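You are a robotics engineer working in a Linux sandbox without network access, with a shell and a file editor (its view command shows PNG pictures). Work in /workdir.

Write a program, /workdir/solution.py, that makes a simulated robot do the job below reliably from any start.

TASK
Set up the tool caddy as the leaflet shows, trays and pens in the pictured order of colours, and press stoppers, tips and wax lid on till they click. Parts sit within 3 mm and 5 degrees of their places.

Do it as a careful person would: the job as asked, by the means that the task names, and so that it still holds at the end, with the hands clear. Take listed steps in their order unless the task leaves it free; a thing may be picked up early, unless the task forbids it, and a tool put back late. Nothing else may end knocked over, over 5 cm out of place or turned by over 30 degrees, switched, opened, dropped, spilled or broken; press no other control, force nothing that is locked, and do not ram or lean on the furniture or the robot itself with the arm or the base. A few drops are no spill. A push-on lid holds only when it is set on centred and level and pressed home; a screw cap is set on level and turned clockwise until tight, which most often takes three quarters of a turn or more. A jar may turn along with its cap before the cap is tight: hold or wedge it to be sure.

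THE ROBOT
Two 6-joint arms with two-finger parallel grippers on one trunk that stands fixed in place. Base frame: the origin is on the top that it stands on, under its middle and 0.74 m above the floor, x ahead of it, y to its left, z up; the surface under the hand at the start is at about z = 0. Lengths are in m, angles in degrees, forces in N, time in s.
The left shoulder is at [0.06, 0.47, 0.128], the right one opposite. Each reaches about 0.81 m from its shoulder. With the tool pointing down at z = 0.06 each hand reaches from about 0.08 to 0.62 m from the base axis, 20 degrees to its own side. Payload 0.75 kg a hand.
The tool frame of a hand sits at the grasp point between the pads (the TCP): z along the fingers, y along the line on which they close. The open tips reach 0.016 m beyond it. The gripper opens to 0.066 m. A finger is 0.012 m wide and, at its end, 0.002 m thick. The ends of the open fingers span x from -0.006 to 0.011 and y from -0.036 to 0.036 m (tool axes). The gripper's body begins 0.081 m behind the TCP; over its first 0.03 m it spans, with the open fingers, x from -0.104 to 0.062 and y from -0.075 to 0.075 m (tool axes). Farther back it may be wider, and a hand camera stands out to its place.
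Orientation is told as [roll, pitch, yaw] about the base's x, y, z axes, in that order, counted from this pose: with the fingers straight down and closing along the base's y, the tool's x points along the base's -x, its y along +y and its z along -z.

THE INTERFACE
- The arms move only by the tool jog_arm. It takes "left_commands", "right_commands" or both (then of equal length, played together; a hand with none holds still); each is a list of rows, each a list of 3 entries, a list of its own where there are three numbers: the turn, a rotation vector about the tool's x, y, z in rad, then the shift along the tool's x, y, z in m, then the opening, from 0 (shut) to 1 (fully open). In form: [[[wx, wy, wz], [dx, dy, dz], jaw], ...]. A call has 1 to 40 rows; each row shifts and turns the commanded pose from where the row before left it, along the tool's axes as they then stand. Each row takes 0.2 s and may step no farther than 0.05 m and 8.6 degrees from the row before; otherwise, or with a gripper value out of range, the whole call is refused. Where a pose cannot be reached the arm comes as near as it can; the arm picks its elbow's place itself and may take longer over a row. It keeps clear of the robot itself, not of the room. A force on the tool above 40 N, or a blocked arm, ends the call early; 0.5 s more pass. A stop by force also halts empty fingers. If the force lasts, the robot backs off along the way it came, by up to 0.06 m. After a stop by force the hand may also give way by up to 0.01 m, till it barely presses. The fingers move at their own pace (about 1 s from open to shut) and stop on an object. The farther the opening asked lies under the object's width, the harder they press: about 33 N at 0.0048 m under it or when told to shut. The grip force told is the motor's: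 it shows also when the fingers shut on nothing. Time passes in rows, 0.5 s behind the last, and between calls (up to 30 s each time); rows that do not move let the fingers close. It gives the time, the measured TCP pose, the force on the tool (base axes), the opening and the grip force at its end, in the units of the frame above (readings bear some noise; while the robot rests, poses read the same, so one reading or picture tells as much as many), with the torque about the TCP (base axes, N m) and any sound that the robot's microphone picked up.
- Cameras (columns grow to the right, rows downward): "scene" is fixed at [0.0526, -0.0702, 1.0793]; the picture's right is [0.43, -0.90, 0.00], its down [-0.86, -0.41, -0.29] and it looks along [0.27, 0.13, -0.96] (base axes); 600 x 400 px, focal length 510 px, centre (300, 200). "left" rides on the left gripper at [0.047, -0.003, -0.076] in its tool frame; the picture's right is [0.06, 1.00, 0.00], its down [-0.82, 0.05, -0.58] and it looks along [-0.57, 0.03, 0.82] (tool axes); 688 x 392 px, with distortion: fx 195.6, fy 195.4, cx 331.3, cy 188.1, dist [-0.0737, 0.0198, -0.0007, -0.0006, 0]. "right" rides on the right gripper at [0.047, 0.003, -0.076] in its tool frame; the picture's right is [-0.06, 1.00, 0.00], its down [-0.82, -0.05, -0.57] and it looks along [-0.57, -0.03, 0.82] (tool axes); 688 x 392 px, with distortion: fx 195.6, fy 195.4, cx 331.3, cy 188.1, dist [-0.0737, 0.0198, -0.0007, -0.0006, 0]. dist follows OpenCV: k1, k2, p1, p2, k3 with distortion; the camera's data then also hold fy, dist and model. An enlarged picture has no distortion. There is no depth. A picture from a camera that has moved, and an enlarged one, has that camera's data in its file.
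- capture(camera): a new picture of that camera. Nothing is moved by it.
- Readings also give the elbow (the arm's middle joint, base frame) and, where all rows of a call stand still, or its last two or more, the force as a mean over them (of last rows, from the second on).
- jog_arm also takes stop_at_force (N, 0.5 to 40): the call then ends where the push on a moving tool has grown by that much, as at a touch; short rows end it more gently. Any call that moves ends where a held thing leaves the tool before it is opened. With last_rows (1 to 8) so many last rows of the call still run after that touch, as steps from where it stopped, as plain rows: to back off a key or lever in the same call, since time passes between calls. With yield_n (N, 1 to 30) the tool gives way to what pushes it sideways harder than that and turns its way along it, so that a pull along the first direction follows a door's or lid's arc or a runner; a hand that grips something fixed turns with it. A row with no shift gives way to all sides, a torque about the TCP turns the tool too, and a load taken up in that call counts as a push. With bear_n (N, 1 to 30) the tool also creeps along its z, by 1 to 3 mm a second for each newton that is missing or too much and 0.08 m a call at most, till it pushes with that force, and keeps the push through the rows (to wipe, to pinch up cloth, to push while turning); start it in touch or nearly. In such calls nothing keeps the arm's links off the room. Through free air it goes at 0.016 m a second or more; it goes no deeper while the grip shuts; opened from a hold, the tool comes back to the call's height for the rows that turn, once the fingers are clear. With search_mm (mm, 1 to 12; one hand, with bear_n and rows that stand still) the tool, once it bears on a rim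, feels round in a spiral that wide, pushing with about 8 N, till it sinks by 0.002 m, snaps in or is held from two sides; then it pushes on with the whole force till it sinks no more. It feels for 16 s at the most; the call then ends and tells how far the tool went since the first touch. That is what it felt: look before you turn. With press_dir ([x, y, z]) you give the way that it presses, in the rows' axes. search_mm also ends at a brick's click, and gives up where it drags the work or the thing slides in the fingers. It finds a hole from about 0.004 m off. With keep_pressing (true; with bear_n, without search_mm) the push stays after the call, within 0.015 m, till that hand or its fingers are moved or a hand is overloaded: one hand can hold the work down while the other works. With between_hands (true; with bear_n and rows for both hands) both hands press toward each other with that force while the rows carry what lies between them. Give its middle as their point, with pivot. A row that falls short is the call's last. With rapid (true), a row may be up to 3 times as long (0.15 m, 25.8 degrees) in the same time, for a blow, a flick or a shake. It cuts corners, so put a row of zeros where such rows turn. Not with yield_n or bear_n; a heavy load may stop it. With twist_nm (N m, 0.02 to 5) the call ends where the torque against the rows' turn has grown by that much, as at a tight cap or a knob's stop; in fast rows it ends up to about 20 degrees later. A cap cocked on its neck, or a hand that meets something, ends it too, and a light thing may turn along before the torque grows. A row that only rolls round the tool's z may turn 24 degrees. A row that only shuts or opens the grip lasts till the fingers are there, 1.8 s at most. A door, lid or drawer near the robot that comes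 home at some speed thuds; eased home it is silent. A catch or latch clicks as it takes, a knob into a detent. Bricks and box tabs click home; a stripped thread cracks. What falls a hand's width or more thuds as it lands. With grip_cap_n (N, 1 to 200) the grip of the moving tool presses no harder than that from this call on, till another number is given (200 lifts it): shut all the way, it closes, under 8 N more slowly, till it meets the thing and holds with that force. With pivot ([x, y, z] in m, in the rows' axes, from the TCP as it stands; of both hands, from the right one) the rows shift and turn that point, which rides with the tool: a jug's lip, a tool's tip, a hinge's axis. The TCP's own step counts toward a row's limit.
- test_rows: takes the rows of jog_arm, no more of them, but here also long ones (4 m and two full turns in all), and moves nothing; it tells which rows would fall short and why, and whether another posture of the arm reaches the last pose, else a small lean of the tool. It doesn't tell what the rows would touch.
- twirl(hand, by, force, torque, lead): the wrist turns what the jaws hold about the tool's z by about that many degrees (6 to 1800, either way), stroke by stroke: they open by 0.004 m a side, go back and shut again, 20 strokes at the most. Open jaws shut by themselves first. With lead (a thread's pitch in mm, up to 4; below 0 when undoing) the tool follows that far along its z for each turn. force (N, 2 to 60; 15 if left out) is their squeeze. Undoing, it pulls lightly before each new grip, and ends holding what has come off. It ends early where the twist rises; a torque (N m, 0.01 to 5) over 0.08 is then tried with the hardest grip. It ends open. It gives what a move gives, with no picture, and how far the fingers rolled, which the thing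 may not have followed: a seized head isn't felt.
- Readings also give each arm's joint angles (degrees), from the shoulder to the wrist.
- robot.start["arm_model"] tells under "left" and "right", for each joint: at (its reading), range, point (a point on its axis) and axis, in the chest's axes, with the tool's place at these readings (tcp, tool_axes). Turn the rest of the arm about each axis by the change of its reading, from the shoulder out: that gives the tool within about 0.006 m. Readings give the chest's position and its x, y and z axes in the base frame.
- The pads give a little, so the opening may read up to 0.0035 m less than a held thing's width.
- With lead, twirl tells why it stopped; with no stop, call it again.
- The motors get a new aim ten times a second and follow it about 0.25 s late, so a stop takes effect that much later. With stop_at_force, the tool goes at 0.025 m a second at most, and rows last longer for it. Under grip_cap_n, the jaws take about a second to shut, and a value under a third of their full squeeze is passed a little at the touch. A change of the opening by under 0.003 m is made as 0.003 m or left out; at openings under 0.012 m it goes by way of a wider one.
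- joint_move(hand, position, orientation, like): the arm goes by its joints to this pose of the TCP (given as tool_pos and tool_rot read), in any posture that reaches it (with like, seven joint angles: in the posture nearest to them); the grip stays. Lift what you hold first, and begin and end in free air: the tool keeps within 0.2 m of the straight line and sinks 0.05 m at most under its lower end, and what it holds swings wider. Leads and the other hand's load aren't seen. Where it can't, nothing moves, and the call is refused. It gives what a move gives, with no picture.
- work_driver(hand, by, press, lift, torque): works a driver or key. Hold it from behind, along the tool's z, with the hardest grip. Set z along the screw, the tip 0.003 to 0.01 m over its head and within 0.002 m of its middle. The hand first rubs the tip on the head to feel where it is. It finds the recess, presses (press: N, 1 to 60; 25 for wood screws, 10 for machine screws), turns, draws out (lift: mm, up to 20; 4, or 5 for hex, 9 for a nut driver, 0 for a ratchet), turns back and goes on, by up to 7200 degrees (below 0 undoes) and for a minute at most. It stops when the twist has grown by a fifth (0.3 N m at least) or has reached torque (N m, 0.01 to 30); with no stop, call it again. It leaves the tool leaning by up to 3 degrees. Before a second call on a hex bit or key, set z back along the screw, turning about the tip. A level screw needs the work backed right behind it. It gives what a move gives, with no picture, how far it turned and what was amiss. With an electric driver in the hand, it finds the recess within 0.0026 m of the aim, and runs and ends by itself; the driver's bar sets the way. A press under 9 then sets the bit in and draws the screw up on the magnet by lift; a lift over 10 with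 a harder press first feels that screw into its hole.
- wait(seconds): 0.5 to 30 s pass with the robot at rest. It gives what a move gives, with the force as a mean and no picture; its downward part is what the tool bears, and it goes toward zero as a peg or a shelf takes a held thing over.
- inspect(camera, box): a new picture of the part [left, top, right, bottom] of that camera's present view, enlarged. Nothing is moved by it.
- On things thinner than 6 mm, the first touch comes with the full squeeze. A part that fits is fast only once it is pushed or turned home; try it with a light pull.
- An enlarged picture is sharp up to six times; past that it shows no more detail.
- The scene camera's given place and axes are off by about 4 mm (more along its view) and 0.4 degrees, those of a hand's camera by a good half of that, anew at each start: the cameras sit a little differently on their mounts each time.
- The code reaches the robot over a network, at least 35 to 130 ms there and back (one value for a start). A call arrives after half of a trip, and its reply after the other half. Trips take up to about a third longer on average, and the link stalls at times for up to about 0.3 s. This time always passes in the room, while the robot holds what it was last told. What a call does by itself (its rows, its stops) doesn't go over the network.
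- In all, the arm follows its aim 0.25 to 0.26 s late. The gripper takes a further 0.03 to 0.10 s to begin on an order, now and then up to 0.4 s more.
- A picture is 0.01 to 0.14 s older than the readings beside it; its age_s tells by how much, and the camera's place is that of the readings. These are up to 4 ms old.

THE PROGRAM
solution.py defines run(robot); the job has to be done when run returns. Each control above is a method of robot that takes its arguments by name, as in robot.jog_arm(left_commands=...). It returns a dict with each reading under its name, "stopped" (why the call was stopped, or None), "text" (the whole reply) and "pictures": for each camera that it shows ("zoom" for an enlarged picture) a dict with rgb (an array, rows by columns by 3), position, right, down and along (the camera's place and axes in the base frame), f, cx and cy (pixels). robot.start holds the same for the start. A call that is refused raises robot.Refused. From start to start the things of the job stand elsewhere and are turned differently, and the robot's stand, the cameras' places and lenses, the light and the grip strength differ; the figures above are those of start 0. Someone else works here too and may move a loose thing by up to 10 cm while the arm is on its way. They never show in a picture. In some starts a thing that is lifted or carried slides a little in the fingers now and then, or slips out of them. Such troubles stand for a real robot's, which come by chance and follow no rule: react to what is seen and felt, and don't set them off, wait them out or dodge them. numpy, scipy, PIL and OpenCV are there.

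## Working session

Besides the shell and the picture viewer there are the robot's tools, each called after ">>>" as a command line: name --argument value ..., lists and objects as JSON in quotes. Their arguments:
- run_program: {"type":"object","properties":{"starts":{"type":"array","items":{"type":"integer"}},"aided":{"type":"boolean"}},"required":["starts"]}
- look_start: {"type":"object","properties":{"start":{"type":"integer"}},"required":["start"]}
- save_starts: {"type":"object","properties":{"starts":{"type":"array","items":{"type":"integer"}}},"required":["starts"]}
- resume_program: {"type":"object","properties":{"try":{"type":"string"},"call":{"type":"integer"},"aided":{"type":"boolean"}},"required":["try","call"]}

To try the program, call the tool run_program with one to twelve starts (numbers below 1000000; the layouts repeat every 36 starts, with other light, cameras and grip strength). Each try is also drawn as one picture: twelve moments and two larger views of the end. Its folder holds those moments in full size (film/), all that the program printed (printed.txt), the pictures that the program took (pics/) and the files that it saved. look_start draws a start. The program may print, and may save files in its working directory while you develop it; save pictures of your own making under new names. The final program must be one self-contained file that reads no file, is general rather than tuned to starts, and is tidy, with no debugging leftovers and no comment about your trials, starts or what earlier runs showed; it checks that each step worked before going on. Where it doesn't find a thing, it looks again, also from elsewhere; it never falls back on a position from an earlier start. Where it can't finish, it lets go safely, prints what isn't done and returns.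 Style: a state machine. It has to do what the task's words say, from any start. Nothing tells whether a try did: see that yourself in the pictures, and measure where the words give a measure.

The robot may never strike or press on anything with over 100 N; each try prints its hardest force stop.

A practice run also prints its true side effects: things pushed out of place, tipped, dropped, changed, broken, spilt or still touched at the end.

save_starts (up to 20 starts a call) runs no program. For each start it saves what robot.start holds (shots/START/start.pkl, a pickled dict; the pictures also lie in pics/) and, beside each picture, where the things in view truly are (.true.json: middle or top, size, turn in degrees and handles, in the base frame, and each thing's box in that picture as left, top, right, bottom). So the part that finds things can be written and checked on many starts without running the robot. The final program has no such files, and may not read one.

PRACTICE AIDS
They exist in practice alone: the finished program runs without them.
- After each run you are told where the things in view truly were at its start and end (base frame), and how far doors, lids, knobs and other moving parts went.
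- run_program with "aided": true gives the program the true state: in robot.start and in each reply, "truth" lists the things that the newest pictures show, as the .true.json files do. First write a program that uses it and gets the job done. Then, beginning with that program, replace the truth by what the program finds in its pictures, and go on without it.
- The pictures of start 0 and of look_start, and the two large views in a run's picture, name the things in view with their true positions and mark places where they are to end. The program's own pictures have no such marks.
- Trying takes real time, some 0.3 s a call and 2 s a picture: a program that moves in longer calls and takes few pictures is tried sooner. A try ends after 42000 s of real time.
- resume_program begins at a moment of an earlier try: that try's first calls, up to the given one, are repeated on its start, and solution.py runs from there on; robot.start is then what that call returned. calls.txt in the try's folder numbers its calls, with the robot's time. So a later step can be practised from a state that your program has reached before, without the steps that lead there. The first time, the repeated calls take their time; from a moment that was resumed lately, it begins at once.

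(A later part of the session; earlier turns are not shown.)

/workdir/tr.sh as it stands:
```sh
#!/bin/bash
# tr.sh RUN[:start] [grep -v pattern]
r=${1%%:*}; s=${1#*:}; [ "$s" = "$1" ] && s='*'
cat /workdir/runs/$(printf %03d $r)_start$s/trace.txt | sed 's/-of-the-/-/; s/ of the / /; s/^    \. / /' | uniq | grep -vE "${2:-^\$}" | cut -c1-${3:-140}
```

>>> resume_program --try "052_start2546" --call 618

```text
start 2546: the program crashed; ended at 1043 s after 0 calls; force stops 0; side effects: caddy pen orange is still touched; caddy tip is still touched; picture: runs/053_start2546/film.png
truly, at the start (base frame, m): tool caddy middle [0.33, -0.02, 0.017], turned -90.0 degrees; spouted tray middle [0.242, 0.435, 0.009], turned -62.0 degrees; spouted tray middle [0.371, 0.165, 0.009], turned -88.0 degrees; spouted tray middle [0.182, 0.284, 0.009], turned 60.0 degrees; spouted tray middle [0.37, 0.297, 0.009], turned 92.0 degrees; resin pen middle [0.306, -0.329, 0.019], turned -109.0 degrees; resin pen middle [0.339, -0.237, 0.019], turned -109.0 degrees; resin pen middle [0.322, -0.284, 0.019], turned -109.0 degrees; wax pot middle [0.179, -0.113, 0.011], turned -179.0 degrees; spout stopper middle [0.499, 0.272, 0.005], turned -128.0 degrees; spout stopper middle [0.617, 0.297, 0.005], turned -105.0 degrees; spout stopper middle [0.212, 0.175, 0.005], turned 101.0 degrees; spout stopper middle [0.448, 0.375, 0.005], turned 74.0 degrees; placer tip middle [0.446, -0.043, 0.007], turned 177.0 degrees; placer tip middle [0.228, -0.434, 0.007], turned -164.0 degrees; placer tip middle [0.49, -0.245, 0.007], turned 79.0 degrees
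truly, at the end (base frame, m): tool caddy middle [0.33, -0.02, 0.017], turned -90.0 degrees; spouted tray middle [0.304, 0.076, 0.021], turned -90.0 degrees; spouted tray middle [0.304, 0.012, 0.021], turned -90.0 degrees; spouted tray middle [0.304, -0.051, 0.021], turned -90.0 degrees; spouted tray middle [0.304, -0.116, 0.021], turned -90.0 degrees; resin pen middle [0.388, 0.076, 0.068], turned 115.0 degrees; resin pen middle [0.388, 0.018, 0.068], turned 82.0 degrees; resin pen middle [0.388, -0.044, 0.068], turned 50.0 degrees; wax pot middle [0.389, -0.116, 0.023], turned -119.0 degrees; spout stopper middle [0.341, -0.051, 0.029], turned 90.0 degrees; spout stopper middle [0.341, 0.012, 0.029], turned 90.0 degrees; spout stopper middle [0.341, 0.076, 0.029], turned 90.0 degrees; spout stopper middle [0.341, -0.116, 0.029], turned 90.0 degrees; placer tip middle [0.197, -0.318, 0.007], turned -146.0 degrees; placer tip middle [0.388, 0.076, 0.129], turned -90.0 degrees; wax pot lid middle [0.389, -0.116, 0.033], turned 55.0 degrees
Traceback (most recent call last):
  File "/workdir/devrun.py", line 65, in run
    try: state=state()
               ~~~~~^^
  File "/workdir/src/job.py", line 243, in press
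    stays = self.thing.clicked or left < kind.sink - LODGED and self.lodged()
                                                     ^^^^^^
NameError: name 'LODGED' is not defined

During handling of the above exception, another exception occurred:

Traceback (most recent call last):
  File "/workdir/devrun.py", line 68, in run
    Out(open(f'states/{p.n:04d}_setback.pk','wb')).dump((job,'setback',p.n,tracing.ON['n']))
        ~~~~^^^^^^^^^^^^^^^^^^^^^^^^^^^^^^^^^^^^^
FileNotFoundError: [Errno 2] No such file or directory: 'states/0618_setback.pk'
```

```bash
cd /workdir && ./tr.sh 53 | head -60
```

```text
[618 t=1043 cpu=1] press 
    SETBACK tip orange pen name 'LODGED' is not defined at press:243 call 618
```

```bash
cd /workdir && cat conf.json && wc -l src/*.py && grep -n "OVER_SEAT\|LODGED\|tamps\|\.loose\|TAMP_GAP\|\.catch" src/*.py
```

```text
{"resume": "/workdir/runs/052_start2546/states/0618_withdraw.pkl", "stop": "state.__name__=='locate'", "exec": "\nfor t in job.world.things: t.tamps=0\njob.drive_home=lambda: (job.__dict__.pop('drive_home'),-0.0027)[1]\nimport devrun\ndevrun.save=lambda *a:None", "state": "press"}   235 src/arm.py
   348 src/fit.py
   154 src/geom.py
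   431 src/job.py
   295 src/look.py
   215 src/parts.py
   222 src/plan.py
   408 src/sight.py
    38 src/tracing.py
   299 src/world.py
  2645 total
src/job.py:7:OVER_SEAT = 0.025
src/job.py:168:        return shifted(self.aim(), (self.thing.kind.sink + OVER_SEAT) * Z) @ inv(self.arm.hold)
src/job.py:224:        for force in PUSHES if kind.catch else (4,):
src/job.py:228:            if force >= 15 and left > kind.sink - LODGED or force >= 10 and left < kind.catch - 0.0032:
src/job.py:237:        return (seen and -0.004 < miss[2] < self.thing.kind.sink - LODGED
src/job.py:242:        if kind.catch:
src/job.py:243:            stays = self.thing.clicked or left < kind.sink - LODGED and self.lodged()
src/job.py:256:        heights = max(left, self.miss()[2]), kind.sink + (0.008 if kind is TIP else OVER_SEAT)
src/job.py:260:            arm.move(shifted(arm.tool(), (kind.sink + OVER_SEAT - left) * Z))
src/job.py:269:        thing.tamps += 1
src/job.py:270:        self.take_again(g for _, g in Planner(self.world, thing).picks(thing.kind.tamps) if g.G[2, 2] < -0.96)
src/job.py:271:        self.arm.hold = shifted(self.arm.hold, -TAMP_GAP * Z)
src/job.py:296:        if not kind.catch and (miss[2] > (0.008 if kind is PEN else 0.0035) or np.linalg.norm(miss[3:5]) > 5 * RAD):
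src/job.py:301:        thing.T = seat @ pose(rz(miss[5] if kind is TIP else 0), np.r_[aside, kind.catch * thing.loose])
src/job.py:302:        if thing.loose and thing.tamps < 3:
src/job.py:346:            if arm.thing and (thing.seated or thing.kind.catch and arm.clicks > self.clicks):
src/job.py:416:        left = [t.name for t in self.world.things if not t.seated or t.loose or abs(t.askew) > 5 * RAD]
src/parts.py:66:TAMP_GAP = 0.003
src/parts.py:78:    tamps: grips from which the fingers' ends come down on it after TAMP_GAP;
src/parts.py:84:                 grips=(), tamps=(), rests=(), twins=(), face=None):
src/parts.py:86:        self.sink, self.slack, self.lowest, self.catch = sink, slack, lowest, catch
src/parts.py:87:        self.grips, self.tamps, self.rests, self.twins = grips, tamps, rests, twins
src/parts.py:135:               tamps=[(X, (0, 0, 0.0325), 0.0, 0), (Y, (0, 0, 0.0325), 0.0, 0.3)],
src/parts.py:142:           grips=[(None, (0, 0, 0.005), 0.035, 0)], tamps=[(None, (0, 0, 0.0155), 0.0, 0)],
src/parts.py:152:           tamps=[(Y, (0, 0, 0.0205), 0.0029, 0), (X, (0, 0, 0.02), 0.0107, 1)],
src/parts.py:164:        self.setbacks = self.moves = self.tamps = self.turns = 0
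src/parts.py:175:        return self.kind.catch > 0 and not self.clicked
```

```bash
cd /workdir && cat src/job.py
```

```text
from look import *

# ------------------------------------------------------------------ the job

MOST_SETBACKS, MOST_TRIES = 8, 3
PUSHES = (5, 10, 15, 20, 25, 29, 33, 37)
OVER_SEAT = 0.025


class Job:
    """The state machine: each state does one step, checks it, and gives the next state."""

    def __init__(self, robot):
        self.arms = [Arm(robot, "left"), Arm(robot, "right")]
        self.world = World(self.arms)
        self.lookout = Lookout(self.world)
        self.views = self.thing = self.grasp = self.target = None
        self.to_seat, self.seat_error = False, np.eye(4)
        self.tries = self.clicks = self.setbacks = self.reviews = 0

    @property
    def arm(self):
        return self.grasp.arm

    # Getting ready

    def start(self):
        for arm in self.arms:
            arm.reset(arm.parking)
        return self.survey

    def survey(self):
        self.views = self.lookout.sweep()
        self.world.caddy = self.lookout.rough_caddies(self.views)[0]
        self.world.middle = self.world.caddy[1, 3]
        return self.calibrate

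    def calibrate(self):
        for arm in self.arms[::-1]:
            self.lookout.calibrate(arm, (0.36, 0.42), 0.29, 4)
        if not self.lookout.calibrated(2):
            raise Setback("the caddy can't be made out")
        self.lookout.find_leaflet(self.views)
        self.world.margin = TRAVEL_MARGIN
        for arm in self.arms:
            self.lookout.calibrate(arm, (0.22, 0.3), 0.12, 4)
        if not self.lookout.calibrated(5):
            raise Setback("the caddy can't be made out")
        self.lookout.find_leaflet(self.views)
        trace("zeros", *[a.zeros / RAD for a in self.arms], "caddy", self.world.caddy[:2, 3] * 1000)
        return self.read_leaflet

    def read_leaflet(self):
        tray_colours, pen_colours = self.lookout.read_orders()
        trays = [Thing(TRAY, colour, seat) for colour, seat in zip(tray_colours, TRAY_SEATS)]
        pens = [Thing(PEN, colour, seat) for colour, seat in zip(pen_colours, PEN_SEATS)]
        pot = Thing(POT, "wax", POT_SEAT)
        self.world.things = (trays + [Thing(STOPPER, "yellow", STOPPER_SEAT, tray) for tray in trays]
                             + [pot, Thing(LID, "red", LID_SEAT, pot)]
                             + pens + [Thing(TIP, "white", TIP_SEAT, pen) for pen in pens])
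        self.lookout.find_parts(self.views, SURE_MERIT)
        caddies = self.lookout.rough_caddies(self.views)
        while self.lookout.sweeps < 3 and any(t.T is None for t in self.world.things):
            views = self.lookout.sweep()
            self.lookout.find_parts(views, SURE_MERIT)
            self.views += views
        self.lookout.find_parts(self.views)
        self.world.map_clutter(self.views, caddies)
        self.views = None
        return self.choose

    # Taking a part

    def choose(self):
        """Takes the parts in the leaflet's order; one that the pens would wall in is moved aside before them."""
        for thing in self.world.things:
            thing.given_up |= bool(thing.host and thing.host.given_up)
        left = [t for t in self.world.things if t.open]
        self.thing = left[0] if left else None
        if not left:
            self.reviews += 1
            return self.review if self.reviews < 4 else self.finish
        if self.thing.kind in (PEN, TIP):
            unmoved = (t for t in left[1:] if t.T is not None and not t.moves)
            self.thing = next((t for t in unmoved if Planner(self.world, t).walled_in()), self.thing)
        return self.locate

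    def locate(self):
        return self.plan if self.thing.T is not None and self.lookout.examine(self.thing) else self.search

    def search(self):
        self.lookout.find_caddy()
        self.lookout.find_parts(self.lookout.sweep())
        raise Setback("it was not where it was thought to be")

    def plan(self):
        planner = Planner(self.world, self.thing)
        self.grasp, self.target, self.to_seat = planner.choose(planner.picks())
        self.thing.tried.append((self.arm, (self.thing.T @ self.grasp.G)[:3, :3]))
        trace("plan", self.arm.name, self.to_seat, self.grasp.width * 1000, (self.thing.T @ self.grasp.G)[2, :3], (self.target @ self.grasp.G)[2, :3])
        return self.pick

    def take(self):
        """Closes the hand on the part."""
        thing, grasp, arm = self.thing, self.grasp, self.arm
        self.world.travel(arm, shifted(thing.T @ grasp.G, grasp.way), grasp.width + grasp.spare)
        fit = self.lookout.lying(arm, thing)
        if fit.score < GOOD_FIT or gap(fit.T, thing.T)[0] > 0.006:
            raise Setback("it has moved")
        roll = offset_of(thing.T, fit.T)[5] * (thing.kind is TIP)
        tool = fit.T @ pose(rz(-roll)) @ grasp.G
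        thing.T = fit.T
        arm.move(shifted(tool, 0.012 * unit(grasp.way)))
        arm.settle(tool, FINGER_END, 0.0009)
        arm.grip(max(0.0, grasp.width - 0.012))
        trace("width", arm.width * 1000, arm.reply[arm.name + "_grip_force"])
        if not self.gripping():
            raise Setback("the fingers didn't close on it")
        self.clicks = arm.clicks
        aside = apply(inv(arm.tool()) @ tool, FINGER_END)[1]
        arm.thing, arm.hold = thing, shifted(inv(arm.tool()) @ thing.T, -aside * Y)
        return tool

    def present_grasp(self):
        return Grasp(self.arm, inv(self.arm.hold), self.grasp.width, measured=True)

    def gripping(self):
        return -0.005 < self.arm.width - self.grasp.width < 0.002

    def pick(self):
        self.arm.move(shifted(self.take(), self.grasp.way))
        self.tries = 0
        if not self.lookout.held(self.arm, doubt=0.001):
            raise Setback("it doesn't sit in the hand as it should")
        return self.carry if self.to_seat else self.set_down

    def set_down(self):
        arm, thing = self.arm, self.thing
        planner = Planner(self.world, thing)
        way = planner.approach(self.grasp, self.target, LET_GO, planner.now)
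        self.world.travel(arm, shifted(self.target, HOVER * Z if way is None else way) @ inv(arm.hold))
        self.lookout.held(arm)
        tool = self.target @ inv(arm.hold)
        arm.settle(shifted(tool, 0.004 * Z), FINGER_END, 0.0015)
        arm.move(tool, free=False)
        self.let_go(HOVER * Z if way is None else way)
        thing.T = thing.kind.resting(thing.kind.levelled(thing.T[:3, :3]), thing.middle)
        thing.moves, thing.tried = thing.moves + 1, []
        if thing.moves > 4:
            raise Setback("moving it doesn't bring it nearer to its place")
        return self.review if self.tries >= MOST_TRIES else self.choose

    def let_go(self, way):
        arm = self.arm
        self.thing.T = arm.tool() @ arm.hold
        arm.grip(self.grasp.width + LET_GO)
        arm.thing = None
        arm.move(shifted(arm.tool(), way))

    # Putting it in its place

    def aim(self):
        """The part's pose in its seat, in the turn that is nearest to the planned one."""
        self.target = self.thing.kind.nearest(self.world.place_of(self.thing) @ self.seat_error, self.target)
        return self.target

    def over_seat(self):
        return shifted(self.aim(), (self.thing.kind.sink + OVER_SEAT) * Z) @ inv(self.arm.hold)

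    def carry(self):
        self.seat_error = np.eye(4)
        self.world.travel(self.arm, self.over_seat())
        return self.align

    def align(self):
        """Measures the hold and the seat from just above it."""
        arm, thing, world, lookout = self.arm, self.thing, self.world, self.lookout
        if not lookout.held(arm):
            raise Setback("it doesn't sit in the hand as it should")
        turned = gap(arm.tool(), self.over_seat())[1] > 6 * RAD
        if turned or not Planner(world, thing).enters(self.present_grasp(), self.aim()):
            return self.replan
        seen = lookout.caddy_in(arm.look(apply(world.caddy, CADDY.corners)), 0.003)
        view = arm.look(apply(self.aim(), level(circle(0.045, count=8), thing.kind.sink)))
        if not lookout.caddy_in(view, 0.001) and not seen:
            before = world.caddy
            lookout.find_caddy()
            self.tries += 1
            if gap(before, world.caddy)[0] > 0.003 or self.tries < 2:
                return self.replan
            raise Setback("its seat can't be seen")
        if thing.host:
            self.seat_error = inv(world.place_of(thing)) @ lookout.host_in(view, thing.host) @ thing.seat
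        return self.insert

    def miss(self):
        """Where the held part's foot is against its seat, in the seat's axes."""
        miss = offset_of(self.target, self.arm.tool() @ self.arm.hold)
        trace("miss", miss[:3] * 1000, miss[3:] / RAD, "force", self.arm.force)
        return miss

    def insert(self):
        arm, kind = self.arm, self.thing.kind
        self.target = shifted(self.aim(), 0.0008 * (self.tries > 1) * unit(np.r_[self.world.random.normal(size=2), 0]))
        first, *rest = [T @ inv(arm.hold) for T in entry(kind, self.target, inv(arm.hold))]
        arm.move(shifted(first, 0.004 * Z))
        arm.settle(first, arm.hold[:3, 3], kind.slack)
        for tool in rest:
            arm.move(tool, step=0.003, free=False)
            trace_call(self.miss())
        return self.press

    def push(self, force):
        """Pushes the held part on along its seat's axis; gives how far it still has to go."""
        axis = self.target[:3, 2]
        self.arm.bear(shifted(self.target, (self.miss()[2] - 0.0015) * axis) @ inv(self.arm.hold),
                      self.arm.hold[:3, 3], -force * axis)
        return self.miss()[2]

    def drive_home(self):
        """Pushes harder and harder till the part clicks, proves to stand on the rim, or slides in the fingers."""
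        arm, kind = self.arm, self.thing.kind
        left = self.miss()[2]
        for force in PUSHES if kind.catch else (4,):
            if arm.clicks > self.clicks or np.linalg.norm(arm.force) > 33:
                break
            left = self.push(force)
            if force >= 15 and left > kind.sink - LODGED or force >= 10 and left < kind.catch - 0.0032:
                break
        arm.ease()
        self.thing.clicked = arm.clicks > self.clicks
        return left

    def lodged(self):
        """Whether a part that hasn't clicked is so far in its seat that it stays there by itself."""
        seen, miss = self.lookout.held(self.arm), self.miss()
        return (seen and -0.004 < miss[2] < self.thing.kind.sink - LODGED
                and np.linalg.norm(miss[:2]) < 0.006 and np.linalg.norm(miss[3:5]) < 20 * RAD)

    def press(self):
        kind, left = self.thing.kind, self.drive_home()
        if kind.catch:
            stays = self.thing.clicked or left < kind.sink - LODGED and self.lodged()
        else:
            stays = left < (0.006 if kind is PEN else 0.003)
        if not stays:
            return self.withdraw
        self.let_go((kind.sink + 0.03) * Z)
        return self.check

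    def withdraw(self):
        """Lifts the part for a new try; a tip, which may stick on its nib, too little to draw the pen out."""
        arm, kind = self.arm, self.thing.kind
        left = self.miss()[2]
        self.lookout.held(arm)
        heights = max(left, self.miss()[2]), kind.sink + (0.008 if kind is TIP else OVER_SEAT)
        if np.linalg.norm(self.miss()[3:5]) < 20 * RAD:
            arm.move(*(shifted(self.target, height * Z) @ inv(arm.hold) for height in heights))
        else:
            arm.move(shifted(arm.tool(), (kind.sink + OVER_SEAT - left) * Z))
        self.tries += 1
        if self.tries > MOST_TRIES:
            raise Setback("it doesn't go home")
        return self.align

    def tamp(self):
        """Presses a part that is lodged in its seat home with the fingers' ends, which can't slide on it."""
        thing = self.thing
        thing.tamps += 1
        self.take_again(g for _, g in Planner(self.world, thing).picks(thing.kind.tamps) if g.G[2, 2] < -0.96)
        self.arm.hold = shifted(self.arm.hold, -TAMP_GAP * Z)
        self.target = thing.kind.nearest(self.world.place_of(thing), thing.T)
        self.drive_home()
        self.let_go(HOVER * Z)
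        return self.check

    def take_again(self, options):
        """Closes the hand on a part in its seat with the first of these grasps."""
        self.grasp = next(options, None)
        if self.grasp is None:
            raise Setback("no hand can get at it in its seat")
        self.take()

    def check(self):
        """Looks at a part that was let go in its seat."""
        thing, kind, world = self.thing, self.thing.kind, self.world
        if thing.clicked:
            thing.T = world.place_of(thing) @ pose(rz(heading((inv(world.place_of(thing)) @ thing.T)[:3, 0])))
        fit = self.lookout.in_place(thing)
        seat = world.place_of(thing)
        miss = offset_of(kind.nearest(seat, fit.T), fit.T)
        thing.T, thing.seated = fit.T, False
        if fit.score < GOOD_FIT:
            thing.clicked = False
            raise Setback("it is not in its seat")
        if not kind.catch and (miss[2] > (0.008 if kind is PEN else 0.0035) or np.linalg.norm(miss[3:5]) > 5 * RAD):
            thing.setbacks += 1
            return self.plan if thing.setbacks < MOST_SETBACKS else self.recover
        thing.seated = True
        aside = np.clip((inv(seat) @ fit.T)[:2, 3], -0.0005, 0.0005)
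        thing.T = seat @ pose(rz(miss[5] if kind is TIP else 0), np.r_[aside, kind.catch * thing.loose])
        if thing.loose and thing.tamps < 3:
            return self.tamp
        return self.check_blade if kind is TIP else self.choose

    def check_blade(self):
        thing = self.thing
        thing.T = thing.T @ pose(rz(self.lookout.blade(thing)))
        thing.askew = offset_of(thing.kind.nearest(self.world.place_of(thing), thing.T), thing.T)[5]
        trace("askew", thing.askew / RAD)
        return self.turn if abs(thing.askew) > 2.2 * RAD and thing.turns < 4 else self.choose

    def turn(self):
        """Takes a seated tip again and turns it, with its pen, till its blade lies as the leaflet shows."""
        thing = self.thing
        thing.turns += 1
        self.take_again(g for _, g in Planner(self.world, thing).picks() if abs(g.G[2, 1]) < 0.5)
        self.arm.move(self.arm.tool() @ self.arm.hold @ pose(rz(-thing.askew)) @ inv(self.arm.hold), rows=5, free=False)
        self.let_go(self.grasp.way)
        return self.check

    def review(self):
        """Looks over the whole caddy; what isn't in its place is done again, and once also what was given up."""
        for thing in (t for t in self.world.things if t.given_up and self.reviews == 1):
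            thing.given_up, thing.setbacks, thing.moves = False, MOST_SETBACKS - 4, 0
        for thing in self.lookout.doubtful():
            if self.lookout.in_place(thing).score < GOOD_FIT:
                thing.seated = thing.clicked = False
        return self.choose if any(t.open for t in self.world.things) else self.finish

    # After a setback

    def replan(self):
        """Finds a new way for the part that the hand holds: to its seat, or after many tries to the table."""
        arm, thing = self.arm, self.thing
        may_seat = self.lookout.held(arm) and self.tries < MOST_TRIES and thing.open
        thing.T = arm.tool() @ arm.hold
        planner = Planner(self.world, thing)
        self.grasp, self.target, self.to_seat = planner.choose([(0.0, self.present_grasp())], may_seat)
        return self.carry if self.to_seat else self.set_down

    def recover(self):
        """Frees the arms, and goes on with what the hand holds or by looking again."""
        thing, world = self.thing, self.world
        for arm in self.arms:
            if arm.thing and (thing.seated or thing.kind.catch and arm.clicks > self.clicks):
                return self.release
            if arm.thing and not self.gripping():
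                thing.T = thing.kind.resting(thing.kind.rests[0][0], apply(arm.tool(), FINGER_END))
                arm.thing = None
            if not arm.thing and arm.width < 0.05 and arm.astray | (arm.reply[arm.name + "_grip_force"] > 5):
                arm.aim = arm.q.copy() if arm.astray else arm.aim
                arm.grip(arm.width + 0.012)
                arm.astray = True
            if arm.astray:
                arm.regain()
        if thing is None:
            return self.finish if self.setbacks > 3 else self.review if world.things else self.start
        self.tries += 1
        thing.given_up = thing.setbacks >= MOST_SETBACKS and not thing.seated
        if self.grasp and self.arm.thing:
            return self.replan if self.tries <= MOST_TRIES + 2 else self.lay_down
        if thing.open and thing.setbacks > 2:
            world.postpone(thing)
        return self.check if thing.seated else self.choose

    def release(self):
        """Lets go of a part that is in its seat, though the move was cut short."""
        arm = self.arm
        if arm.astray:
            arm.aim, arm.push, arm.astray = arm.q.copy(), 0.0, False
            arm.move(self.aim() @ inv(arm.hold), step=0.003)
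        self.thing.clicked |= arm.clicks > self.clicks
        self.let_go((self.thing.kind.sink + 0.03) * Z)
        arm.reset(arm.q)
        return self.check

    def setback(self, why):
        """Counts a setback against the part in hand, or against the job as a whole."""
        counted = self.thing or self
        counted.setbacks += 1
        print(f"{self.thing.name if self.thing else 'job'}: {why}")
        if counted.setbacks < MOST_SETBACKS + 3:
            return self.recover
        return self.abandon if counted.setbacks < MOST_SETBACKS + 6 and self.thing else None

    def lay_down(self):
        """Takes the part over bare table just as the hand holds it, lowers it and lets go."""
        arm, thing, world = self.arm, self.thing, self.world
        thing.T = arm.tool() @ arm.hold
        steps = [(T[:3, 3] - thing.middle) * [1, 1, 0] for T in Planner(world, thing).spots(UPRIGHT, 30)]
        for step in sorted(steps, key=np.linalg.norm):
            if world.reach(arm, arm.solve(shifted(arm.tool(), step))):
                break
        arm.move(world.lowest(arm))
        self.let_go(HOVER * Z)
        R = thing.T[:3, :3]
        thing.T = thing.kind.resting(R if R[2, 2] > 0.995 else thing.kind.levelled(R), thing.middle)
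        return self.choose

    def abandon(self):
        """Gives the part up."""
        self.thing.given_up = True
        for arm in self.arms:
            if arm.astray:
                arm.regain()
        return self.lay_down if self.grasp and self.arm.thing else self.choose

    def finish(self):
        self.thing = None
        for arm in self.arms:
            self.world.park(arm)
        return None

    def report(self):
        left = [t.name for t in self.world.things if not t.seated or t.loose or abs(t.askew) > 5 * RAD]
        if not self.world.things:
            print("Nothing is done.")
        else:
            print("Not done: " + ", ".join(left) if left else "The caddy is set up.")


def run(robot):
    job = Job(robot)
    state = job.start
    while state:
        try:
            state = state()
        except Exception as why:
            state = job.setback(why)
    job.report()
```

```bash
cd /workdir && cat src/parts.py && cat src/arm.py
```

```text
from fit import *

# ---------------------------------------------------- the things of the job

MM = 0.001
POCKET_FLOOR = 0.012
TRAY_SEATS = [pose(None, [x * MM, -0.026, POCKET_FLOOR]) for x in (-96, -32, 32, 96)]
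PEN_SEATS = [pose(None, [x * MM, 0.058, POCKET_FLOOR]) for x in (-96, -36, 24)]
POT_SEAT = pose(None, [0.096, 0.058, POCKET_FLOOR])
STOPPER_SEAT = pose(None, [0, 0.0371, 0.003])
LID_SEAT = pose(None, [0, 0, 0.015])
TIP_SEAT = pose(None, [0, 0, 0.104])
PEN_REST_FLOOR = 0.012
# The rest's rails and plate: from and to where along a pen that lies on it, and their height.
PEN_REST = [(0.011, 0.023, 0.021), (0.081, 0.093, 0.021), (0.011, 0.093, 0.006)]


def caddy_shape():
    shape = Shape().prism(rectangle(-132, 132, -83, 83) * MM, 0, 0.018, weights=[0.5, 1], caps=(False, False))
    shape.prism(rectangle(-132, 54, 30, 83) * MM, 0.018, 0.034, weights=[0.5, 1], ends=(Z, Z))
    pocket = mirrored([[23.15, -46.6], [23.15, 12.25], [10.9, 46.65]]) * MM
    for seat in TRAY_SEATS:
        shape.hollow(pocket + seat[:2, 3], POCKET_FLOOR, 0.018)
    for seat in PEN_SEATS:
        shape.hollow(circle(0.00735, seat[:2, 3]), POCKET_FLOOR, 0.034, curved=True, sides=0, weights=[0, 1])
    return shape.hollow(circle(0.01755, POT_SEAT[:2, 3]), POCKET_FLOOR, 0.018, curved=True, sides=0)


def tray_shape():
    base = mirrored([[22.6, -46], [22.6, 12], [10.5, 46]]) * MM
    wall = mirrored([[22.6, -46], [22.6, 12], [10.55, 28.1], [10.55, 46], [6.05, 46], [6.05, 42.6],
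                     [8.45, 42.6], [8.45, 31.7], [6.05, 31.7], [6.05, 29.35], [8.45, 29.35],
                     [8.46, 27.4], [20.5, 11.4], [20.5, -43.8]]) * MM
    shape = Shape().prism(base, 0, 0.002, weights=[0.6, 0.3], sides=0, caps=(True, False))
    return shape.prism(wall, 0.002, 0.017, weights=[0.3, 1], sides=0.5, ends=(Z, Z), caps=(False, False))


def stopper_shape():
    rings = [(6.8, 3.7, 0), (8.1, 5, 2.05), (8.1, 5, 27), (7.15, 4, 28)]
    return Shape().loft([level(rectangle(-x, x, -y, y), z) * MM for x, y, z in rings])


def tip_shape():
    shape = Shape().turned(np.array([(3.1, 1.2), (4.56, 0), (7, 0), (7, 13.06), (4.96, 16.04)]) * MM,
                           weights=[1, 1, 1, 0.5, 1])
    return shape.prism(rectangle(-5.34, 5.34, -1.45, 1.45) * MM, 0.01604, 0.0258, weights=[0, 1])


def pot_shape():
    profile = np.array([(17, 0), (17, 15), (14.1, 15.01), (14.1, 21), (12.9, 21.01)]) * MM
    return Shape().turned(profile, weights=[1, 1, 0.01, 1, 1])


def lid_shape():
    profile = np.array([(0.5, 9), (14.4, 8.99), (14.41, 0), (17.3, 0), (17.3, 9.6), (16.3, 11)]) * MM
    return Shape().turned(profile, weights=[0, 0, 1, 1, 1, 1], sides=np.array([[0], [0], [0], [1], [1]]))


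def pen_shape():
    shape = Shape().turned(np.array([(5, 0), (6.9, 2), (6.9, 98), (5.7, 104)]) * MM, weights=[1, -1, -1, 1])
    nib = np.array([(2.85, 104), (2.85, 109.5), (2.2, 111.2), (1, 112)]) * MM
    return shape.turned(nib, weights=[0, -3, -3, -3], sides=3)


ROUND = 24
TAMP_GAP = 0.003
ANY_WAY = range(0, 360, 12)
UPRIGHT, UPSIDE_DOWN, ON_Y, ON_X = np.eye(3), rx(180 * RAD), rx(90 * RAD), ry(90 * RAD)


class Kind:
    """A sort of thing.

    turns: how many of its turns about z look alike; sink: how far it goes into its seat;
    slack: how far off it may be aimed; lowest: the least height of the fingers over its foot;
    catch: how far before its seat it clicks, if it does;
    grips: (closing axis, point, width, cost), where no axis means any across z;
    tamps: grips from which the fingers' ends come down on it after TAMP_GAP;
    rests: (orientation, floor, headings to try), the usual one first;
    twins: poses that look much like its own; face: the points whose outline has its colour.
    """

    def __init__(self, name, shape, colours, turns, sink=0.0, slack=0.001, lowest=0.002, catch=0.0,
                 grips=(), tamps=(), rests=(), twins=(), face=None):
        self.name, self.shape, self.colours, self.turns = name, shape, colours, turns
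        self.sink, self.slack, self.lowest, self.catch = sink, slack, lowest, catch
        self.grips, self.tamps, self.rests, self.twins = grips, tamps, rests, twins
        self.group = [(shape, np.eye(4))]
        low, high = shape.vertices.min(0), shape.vertices.max(0)
        self.middle, self.half = (low + high) / 2, (high - low) / 2
        self.corners, self.long = box_points(low, high, 1.0), self.half.max() > 0.03
        self.hull = np.unique(shape.vertices, axis=0)
        self.face = self.hull if face is None else face
        self.skin = np.vstack([self.hull[::1 + len(self.hull) // 60],
                               box_points(low * 0.7, high * [0.7, 0.7, 1], 0.012)])

    def resting(self, R, middle, floor=0.0):
        """The pose with this orientation that has its middle over a point and rests at floor."""
        T = pose(R, np.r_[middle[:2], 0] - R @ self.middle)
        return shifted(T, Z * (floor - apply(T, self.hull)[:, 2].min()))

    def alike(self, T):
        """The poses that can't be told from T."""
        return [T @ pose(rz(2 * math.pi * k / self.turns)) for k in range(self.turns)]

    def nearest(self, T, other):
        return min(self.alike(T), key=lambda A: -np.trace(A[:3, :3].T @ other[:3, :3]))

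    def levelled(self, R):
        """The nearest orientation in which it stays when it is put down."""
        ups = [T[:3, :3] @ rest[2] for T in self.alike(np.eye(4)) for rest, _, _ in self.rests]
        if any(axis is None for axis, *_ in self.grips):
            ups.append(unit(R[2] * [1, 1, 0]))
        up = R @ max(ups, key=lambda up: up @ R[2])
        return rot(unit(np.cross(up, Z)) * math.acos(min(1.0, up[2]))) @ R

    def stands(self, R):
        return self.levelled(R)[2] @ R[2] > 0.95


def box_points(low, high, spacing):
    """Points over the surface of a box, its corners included."""
    axes = [np.linspace(a, b, math.ceil((b - a) / spacing) + 1) for a, b in zip(low, high)]
    grid = np.stack(np.meshgrid(*axes), -1).reshape(-1, 3)
    return grid[(np.isclose(grid, low) | np.isclose(grid, high)).any(1)]


CADDY = Kind("caddy", caddy_shape(), ["wood"], 1)
TRAY = Kind("tray", tray_shape(), ["green", "white", "pink", "blue"], 1, sink=0.006, lowest=0.0085,
            grips=[(X, (0, -0.012, 0.008), 0.0452, 0), (X, (0, 0.037, 0.008), 0.0211, 0.8),
                   (Y, (0, -0.0449, 0.008), 0.0022, 1.2)],
            rests=[(R, 0.0, ANY_WAY) for R in (UPRIGHT, UPSIDE_DOWN, ON_Y, ON_X, ON_X.T)])
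STOPPER = Kind("stopper", stopper_shape(), ["yellow"] * 4, 2, sink=0.014, slack=0.0006, catch=0.0008,
               grips=[(X, (0, 0, 0.0225), 0.0162, 0), (Y, (0, 0, 0.0225), 0.01, 0.2), (Z, (0, 0, 0.014), 0.028, 0.4)],
               tamps=[(X, (0, 0, 0.0325), 0.0, 0), (Y, (0, 0, 0.0325), 0.0, 0.3)],
               rests=[(R, 0.0, ANY_WAY) for R in (ON_Y, ON_X, UPRIGHT)] + [(UPSIDE_DOWN, 0.0, [])],
               twins=[pose(ry(math.pi), [0, 0, 0.028])])
POT = Kind("wax pot", pot_shape(), ["wax"], ROUND, sink=0.006, slack=0.0008, lowest=0.008,
           grips=[(None, (0, 0, 0.008), 0.034, 0)], face=level(circle(0.0129, count=16), 0.021),
           rests=[(UPRIGHT, 0.0, [0]), (UPSIDE_DOWN, 0.0, [0]), (ON_Y, 0.0, ANY_WAY)])
LID = Kind("lid", lid_shape(), ["red"], ROUND, sink=0.006, slack=0.0005, lowest=0.003, catch=0.0018,
           grips=[(None, (0, 0, 0.005), 0.035, 0)], tamps=[(None, (0, 0, 0.0155), 0.0, 0)],
           rests=[(UPRIGHT, 0.0, [0]), (UPSIDE_DOWN, 0.0, [0]), (ON_Y, 0.0, ANY_WAY)])
PEN = Kind("pen", pen_shape(), ["purple", "orange", "teal"], ROUND, sink=0.022,
           grips=[(None, (0, 0, z * MM), 0.0138, cost)
                  for z, cost in ((58, 0), (46, 0.2), (72, 0.3), (88, 2), (22, 2))],
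           rests=[(ON_Y, floor, range(0, 360, 6)) for floor in (PEN_REST_FLOOR, 0.0)],
           twins=[pose(ry(math.pi), [0, 0, z]) for z in (0.104, 0.112)],
           face=np.vstack([level(circle(0.0069, count=12), z) for z in (0.001, 0.103)]))
TIP = Kind("tip", tip_shape(), ["white"] * 3, 2, sink=0.008, catch=0.0035,
           grips=[(None, (0, 0, 0.0075), 0.014, 0), (Z, (0, 0, 0.0129), 0.0258, 0.6)],
           tamps=[(Y, (0, 0, 0.0205), 0.0029, 0), (X, (0, 0, 0.02), 0.0107, 1)],
           rests=[(ON_X, 0.0, ANY_WAY), (UPRIGHT, 0.0, ANY_WAY)],
           twins=[pose(rz(a * RAD)) for a in range(30, 180, 30)])


class Thing:
    """One part: where it is (None if not known), and its seat on the caddy or on its host."""

    def __init__(self, kind, colour, seat, host=None):
        self.kind, self.colour, self.seat, self.host = kind, colour, seat, host
        self.T = None
        self.seated = self.clicked = self.given_up = False
        self.setbacks = self.moves = self.tamps = self.turns = 0
        self.askew, self.tried = 0.0, []

    @property
    def open(self):
        """Whether it is still to be put in its place."""
        return not (self.seated or self.given_up)

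    @property
    def loose(self):
        """Whether it is still to click."""
        return self.kind.catch > 0 and not self.clicked

    @property
    def name(self):
        if self.host:
            return f"{self.kind.name} of the {self.host.name}"
        return f"{self.colour} {self.kind.name}" if len(self.kind.colours) > 1 else self.kind.name

    @property
    def middle(self):
        return apply(self.T, self.kind.middle)

    def block(self, T):
        """The part at a pose as an obstacle: the pose of its box's middle and half its size."""
        return T @ pose(None, self.kind.middle), self.kind.half + 0.002 * (not self.seated)

    def corners(self, grow=0.0):
        return apply(self.T, self.kind.corners + grow * np.sign(self.kind.corners - self.kind.middle))


# ------------------------------------------------------------------ the hand

FINGER_END = np.array([0.0037, 0, 0.0153])
# Sections of a finger: z, the span in x, and its inner and outer face beyond the opening.
FINGER = np.array([(15.3, -1.3, 8.7, -0.2, 1.4), (-20, -14.3, 15.5, 3.4, 17.8),
                   (-45, -29, 29, 6, 28), (-80, -24, 24, 8, 28)]) * MM
HAND_BOXES = np.array([[(-25, -78, -104), (25, 78, -80)], [(25, -14, -104), (61, 14, -78)],
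                       [(-47, -35, -200), (27, 35, -104)], [(-106, -27, -148), (-47, 27, -106)]]) * MM


def finger_shapes(opening):
    """Both fingers as one shape."""
    shape = Shape()
    for side in (-1, 1):
        shape.loft(finger_corners(opening, side).reshape(4, -1, 3)[[0, 1, 3, 2]].transpose(1, 0, 2))
    return shape


def finger_corners(opening, side, heights=FINGER[:, 0]):
    x0, x1, inner, outer = (np.interp(-heights, -FINGER[:, 0], FINGER[:, k]) for k in range(1, 5))
    return np.vstack([np.c_[x, side * (opening / 2 + y), heights] for x in (x0, x1) for y in (inner, outer)])
from parts import *

# ---------------------------------------------------------------- the arms

FULL_OPENING = 0.066
RESERVE = 4 * RAD


class Setback(Exception):
    """A step did not work; the job looks again and goes on from there."""


class Arm:
    """One arm with its hand camera: calibrated kinematics and moves that allow for friction."""

    # Prior spreads: the stand's shift and turn, the joints' zeros, the camera's shift and turn.
    SPREAD = np.r_[0.006, 0.006, 0.002, np.array([0.3, 0.3, 0.3, 1.5, 0.4, 0.5, 2.5, 2.5, 2.5]) * RAD,
                   [0.003] * 3, [0.25 * RAD] * 3]
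    STIFFNESS = np.array([200.0, 280.0, 330.0, 70.0, 95.0, 30.0])

    def __init__(self, robot, name):
        start = robot.start
        self.robot, self.name = robot, name
        self.chain = Chain(start["arm_model"][name], start["chest position"])
        self.note(start)
        self.aim, self.bias, self.jaw = self.q.copy(), np.zeros(6), 1.0
        self.optics = {k: v for k, v in start["pictures"][name].items() if k != "rgb"}
        self.size = np.array(start["pictures"][name]["rgb"].shape[1::-1])
        self.drawn_mount = inv(self.chain.forward(self.q)) @ camera_of(self.optics)
        self.calibrate(np.zeros(len(self.SPREAD)))
        self.grey = self.thing = self.hold = self.goal = None
        self.clicks, self.push, self.astray = 0, 0.0, False
        self.parking = self.solve(pose(TOOL_DOWN, [0.3, self.chain.shoulder[1], 0.3]))

    # Kinematics

    def calibrate(self, errors):
        self.errors = errors
        shoulder = pose(None, self.chain.shoulder)
        self.stand = nudged(shoulder, errors[:6]) @ inv(shoulder)
        self.zeros = errors[6:12]
        self.mount = nudged(self.drawn_mount, errors[12:])

    def tool(self, q=None):
        """The true pose of the tool at these joint readings."""
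        return self.stand @ self.chain.forward((self.q if q is None else q) + self.zeros)

    def camera(self, q=None):
        return self.tool(q) @ self.mount

    def solve(self, T, reserve=RESERVE):
        """Joint readings for a true tool pose; None within reserve of a joint's end or of a singular posture."""
        q = self.chain.solve(inv(self.stand) @ T)
        if q is None:
            return None
        q = q - self.zeros
        left = min(self.chain.margin(q) - 2 * RAD, q[2] - 24 * RAD, q[4] - 8 * RAD, 146 * RAD - abs(q[3]))
        return q if left > reserve else None

    def line(self, start, goal, step=0.01, rows=1):
        """Joint readings along a straight move of the tool; None if it leaves the reach."""
        distance, angle = gap(start, goal)
        count = max(rows, math.ceil(distance / step), math.ceil(angle / (3 * RAD)))
        path = [self.solve(blend(start, goal, (k + 1) / count), 0) for k in range(count)]
        if any(q is None for q in path) or np.abs(np.diff(path, axis=0)).max(initial=0) > 0.6:
            return None
        return path

    # Friction

    def play(self, q):
        """Where each joint rests against its aim under gravity, and half its dead band."""
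        axes, points, T = self.chain.frames(q)
        torque = np.zeros(6)
        for weight, at, last in ((7.8, 0.3 * points[1] + 0.7 * points[2], 2),
                                 (7.4, (points[2] + points[3]) / 2, 3),
                                 (8.3, apply(T, [-0.018, 0, -0.115]), 6)):
            torque[:last] -= weight * np.cross(axes, at - points)[:last, 2]
        sag = np.array([0, 0.22, 0.4, -0.05, -0.04, 0]) + np.array([0, 0.153, 0, 0.6, 0.6, 0.5]) * torque
        band = np.array([0.13, 0.5 + 0.08 * abs(torque[1]), 0.42, 0.15, 0.22, 0.14])
        return sag * RAD, band * RAD

    def lead(self):
        """How far each aim lies ahead of its joint."""
        return self.aim - self.q + self.play(self.q)[0] - self.bias

    # Commands

    def fuse(self, reading):
        """The joint angles that agree best with their own readings and with a reading of the tool."""
        T = self.chain.forward(self.joints)
        miss = np.r_[reading[:3, 3] - T[:3, 3], rotvec(reading[:3, :3] @ T[:3, :3].T)]
        J = self.chain.jacobian(self.joints)
        noise = spread(0.00012, 0.12)
        return self.joints + np.linalg.solve(J.T @ noise @ J + np.eye(6) / (0.04 * RAD) ** 2, J.T @ noise @ miss)

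    def note(self, reply):
        self.joints = np.array(reply[self.name + "_joint angles"])[Chain.USED] * RAD
        self.q = self.fuse(pose(from_rpy(reply[self.name + "_tool_rot"]), reply[self.name + "_tool_pos"]))
        self.width = reply[self.name + "_grip_width"]
        self.force = np.array(reply.get(self.name + "_mean force") or reply[self.name + "_wrist_force"])
        self.reply = reply

    def reset(self, q):
        """Goes to q by the joints, after which the arm's aim is known again."""
        T = self.chain.forward(q)
        self.note(self.robot.joint_move(hand=self.name, position=T[:3, 3].tolist(), orientation=to_rpy(T),
                                        like=np.insert(q / RAD, 2, 0.0).tolist()))
        self.aim, self.bias, self.push, self.astray = q.copy(), np.zeros(6), 0.0, False
        self.goal = self.tool(q)

    def regain(self):
        """After a call that was cut short: lifts the tool clear and makes the arm's aim known again."""
        self.aim, self.push, self.astray = self.q.copy(), 0.0, False
        tool = self.tool()
        paths = (self.line(tool, shifted(tool, 0.03 * way)) for way in (Z, -tool[:3, 2]))
        with contextlib.suppress(Setback, StopIteration):
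            self.follow(next(filter(None, paths)), free=False)
        self.reset(self.q)

    def send(self, aims, opening=None):
        """Plays joint aims as rows."""
        self.jaw = self.jaw if opening is None else float(np.clip(opening / FULL_OPENING, 0, 1))
        rows, at, before = [], self.chain.forward(self.aim), self.aim
        for aim in aims:
            count = int(np.abs(aim - before).max() / (10 * RAD))
            while True:
                count += 1
                marks = [self.chain.forward(before + (aim - before) * k / count) for k in range(count + 1)]
                if (np.max([gap(a, b) for a, b in zip(marks, marks[1:])], 0) < (0.045, 8 * RAD)).all():
                    break
            for mark in marks[1:]:
                step = offset_of(at, mark).round(4)
                rows.append([step[3:].tolist(), step[:3].tolist(), self.jaw])
                at = nudged(at, step)
            before = aim
        self.astray = True
        for first in range(0, len(rows), 40):
            self.note(self.robot.jog_arm(**{self.name + "_commands": rows[first:first + 40]}))
            self.clicks += any(line.startswith("heard") and ("click" in line or "snap" in line)
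                               for line in self.reply["text"].splitlines())
            trace_sound(self.reply)
            if self.reply["stopped"] or "out of reach" in self.reply["text"]:
                raise Setback(self.reply["stopped"] or "the arm fell short")
        self.aim, self.astray = before, False

    def follow(self, path, opening=None, free=True, push=0.0):
        """Takes the joints along a path, each led through its dead band first; push is added to their aims."""
        lead, start = self.lead() - self.push, self.q
        aims, before, run = [], start, np.zeros(6)
        for q in path:
            move = q - before
            sag, band = self.play(q)
            way = np.sign(move)
            least = band * np.where(np.abs(run + move) > 1.0 * RAD, 1.0, 0.9)
            wanted = np.where(np.abs(move) > 0.015 * RAD, way * np.clip(way * lead, least, band + 0.3 * RAD),
                              np.clip(lead, -0.8 * band, 0.8 * band))
            if not aims and np.abs(wanted - lead).max() > 0.2 * RAD:
                aims.append(start - self.play(start)[0] + self.bias + lead + 0.8 * (wanted - lead) + self.push)
            aims.append(q - sag + self.bias + wanted + push)
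            run = np.where(run * move >= 0, run + move, move)
            lead, before = wanted, q
        self.push, self.goal = push, self.tool(path[-1])
        self.send(aims, opening)
        trace_move(self, start, path[-1], free)
        if free:
            slid = np.abs(run) - np.sign(run) * (before - self.q) > 1.0 * RAD
            self.bias += 0.25 * np.where(slid, self.lead() - np.sign(run) * self.play(self.q)[1], 0)

    def move(self, *poses, step=0.01, rows=3, opening=None, free=True):
        """Takes the tool along straight lines through these poses; in touch (not free), from where it was last sent."""
        path, at = [], self.tool() if free else self.goal
        for T in poses:
            piece = self.line(at, T, step, rows)
            if piece is None:
                raise Setback("a straight move is out of reach")
            path, at = path + piece, T
        self.follow(path, opening, free)

    def settle(self, T, point, tolerance):
        """Moves until a point of the tool is where pose T has it, within tolerance (twice that in height)."""
        for tries in range(12):
            self.move(T)
            miss = apply(self.tool(), point) - apply(T, point)
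            trace("settle", miss * 1000)
            if np.linalg.norm(miss * [1, 1, 0.5]) < tolerance + 0.00007 * tries:
                break

    def grip(self, opening):
        self.send([self.aim], opening)

    def bear(self, T, point, force):
        """Heads for a pose, pushing with a force (base axes) at a point of the tool."""
        q = self.solve(T, 0)
        if q is None:
            raise Setback("a push is out of reach")
        axes, points, tool = self.chain.frames(self.q + self.zeros)
        self.follow([q] * 4, free=False, push=np.cross(axes, apply(tool, point) - points) @ force / self.STIFFNESS)

    def ease(self):
        """Takes all push off the tool, where it stands."""
        self.push, self.goal = 0.0, self.tool()
        self.send([self.q - self.play(self.q)[0] + self.bias] * 2)

    # Pictures

    def aimed(self, eye, target, up):
        """The tool pose that puts the camera at eye, with the target in the part of its view above the fingers."""
        along = unit(np.subtract(target, eye))
        right = unit(np.cross(along, up))
        return pose(np.c_[right, np.cross(along, right), along] @ rx(-27 * RAD), eye) @ inv(self.mount)

    def look(self, points=None, most=6.0):
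        """An enlarged picture that holds these points (base frame), or the whole view."""
        low, high = np.zeros(2), self.size.astype(float)
        if points is not None:
            C = apply(inv(self.camera()), points)
            xy = np.clip(C[:, :2] / np.maximum(C[:, 2:], 0.01), -2, 2)
            square = np.minimum((xy ** 2).sum(1, keepdims=True), 4)
            k1, k2 = self.optics["dist"][:2]
            uv = xy * (1 + k1 * square + k2 * square ** 2) * self.optics["f"] + [self.optics["cx"], self.optics["cy"]]
            uv = np.clip(uv, 0, self.size)
            half = self.size * max(0.5 / most, (np.ptp(uv, axis=0) / self.size).max() / 2)
            middle = np.clip((uv.min(0) + uv.max(0)) / 2, half, self.size - half)
            low, high = middle - half, middle + half
        return self.zoom(np.r_[low, high])

    def zoom(self, box):
        picture = self.robot.inspect(camera=self.name, box=[int(round(b)) for b in box])["pictures"]["zoom"]
        q = self.fuse(camera_of(picture) @ inv(self.drawn_mount))
        view = View(picture, self.camera(q))
        view.arm, view.q, view.opening = self, q, self.width
        view.held = [(self.thing.kind.shape, self.tool(q) @ self.hold)] if self.thing else []
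        trace_view(view)
        return view
```

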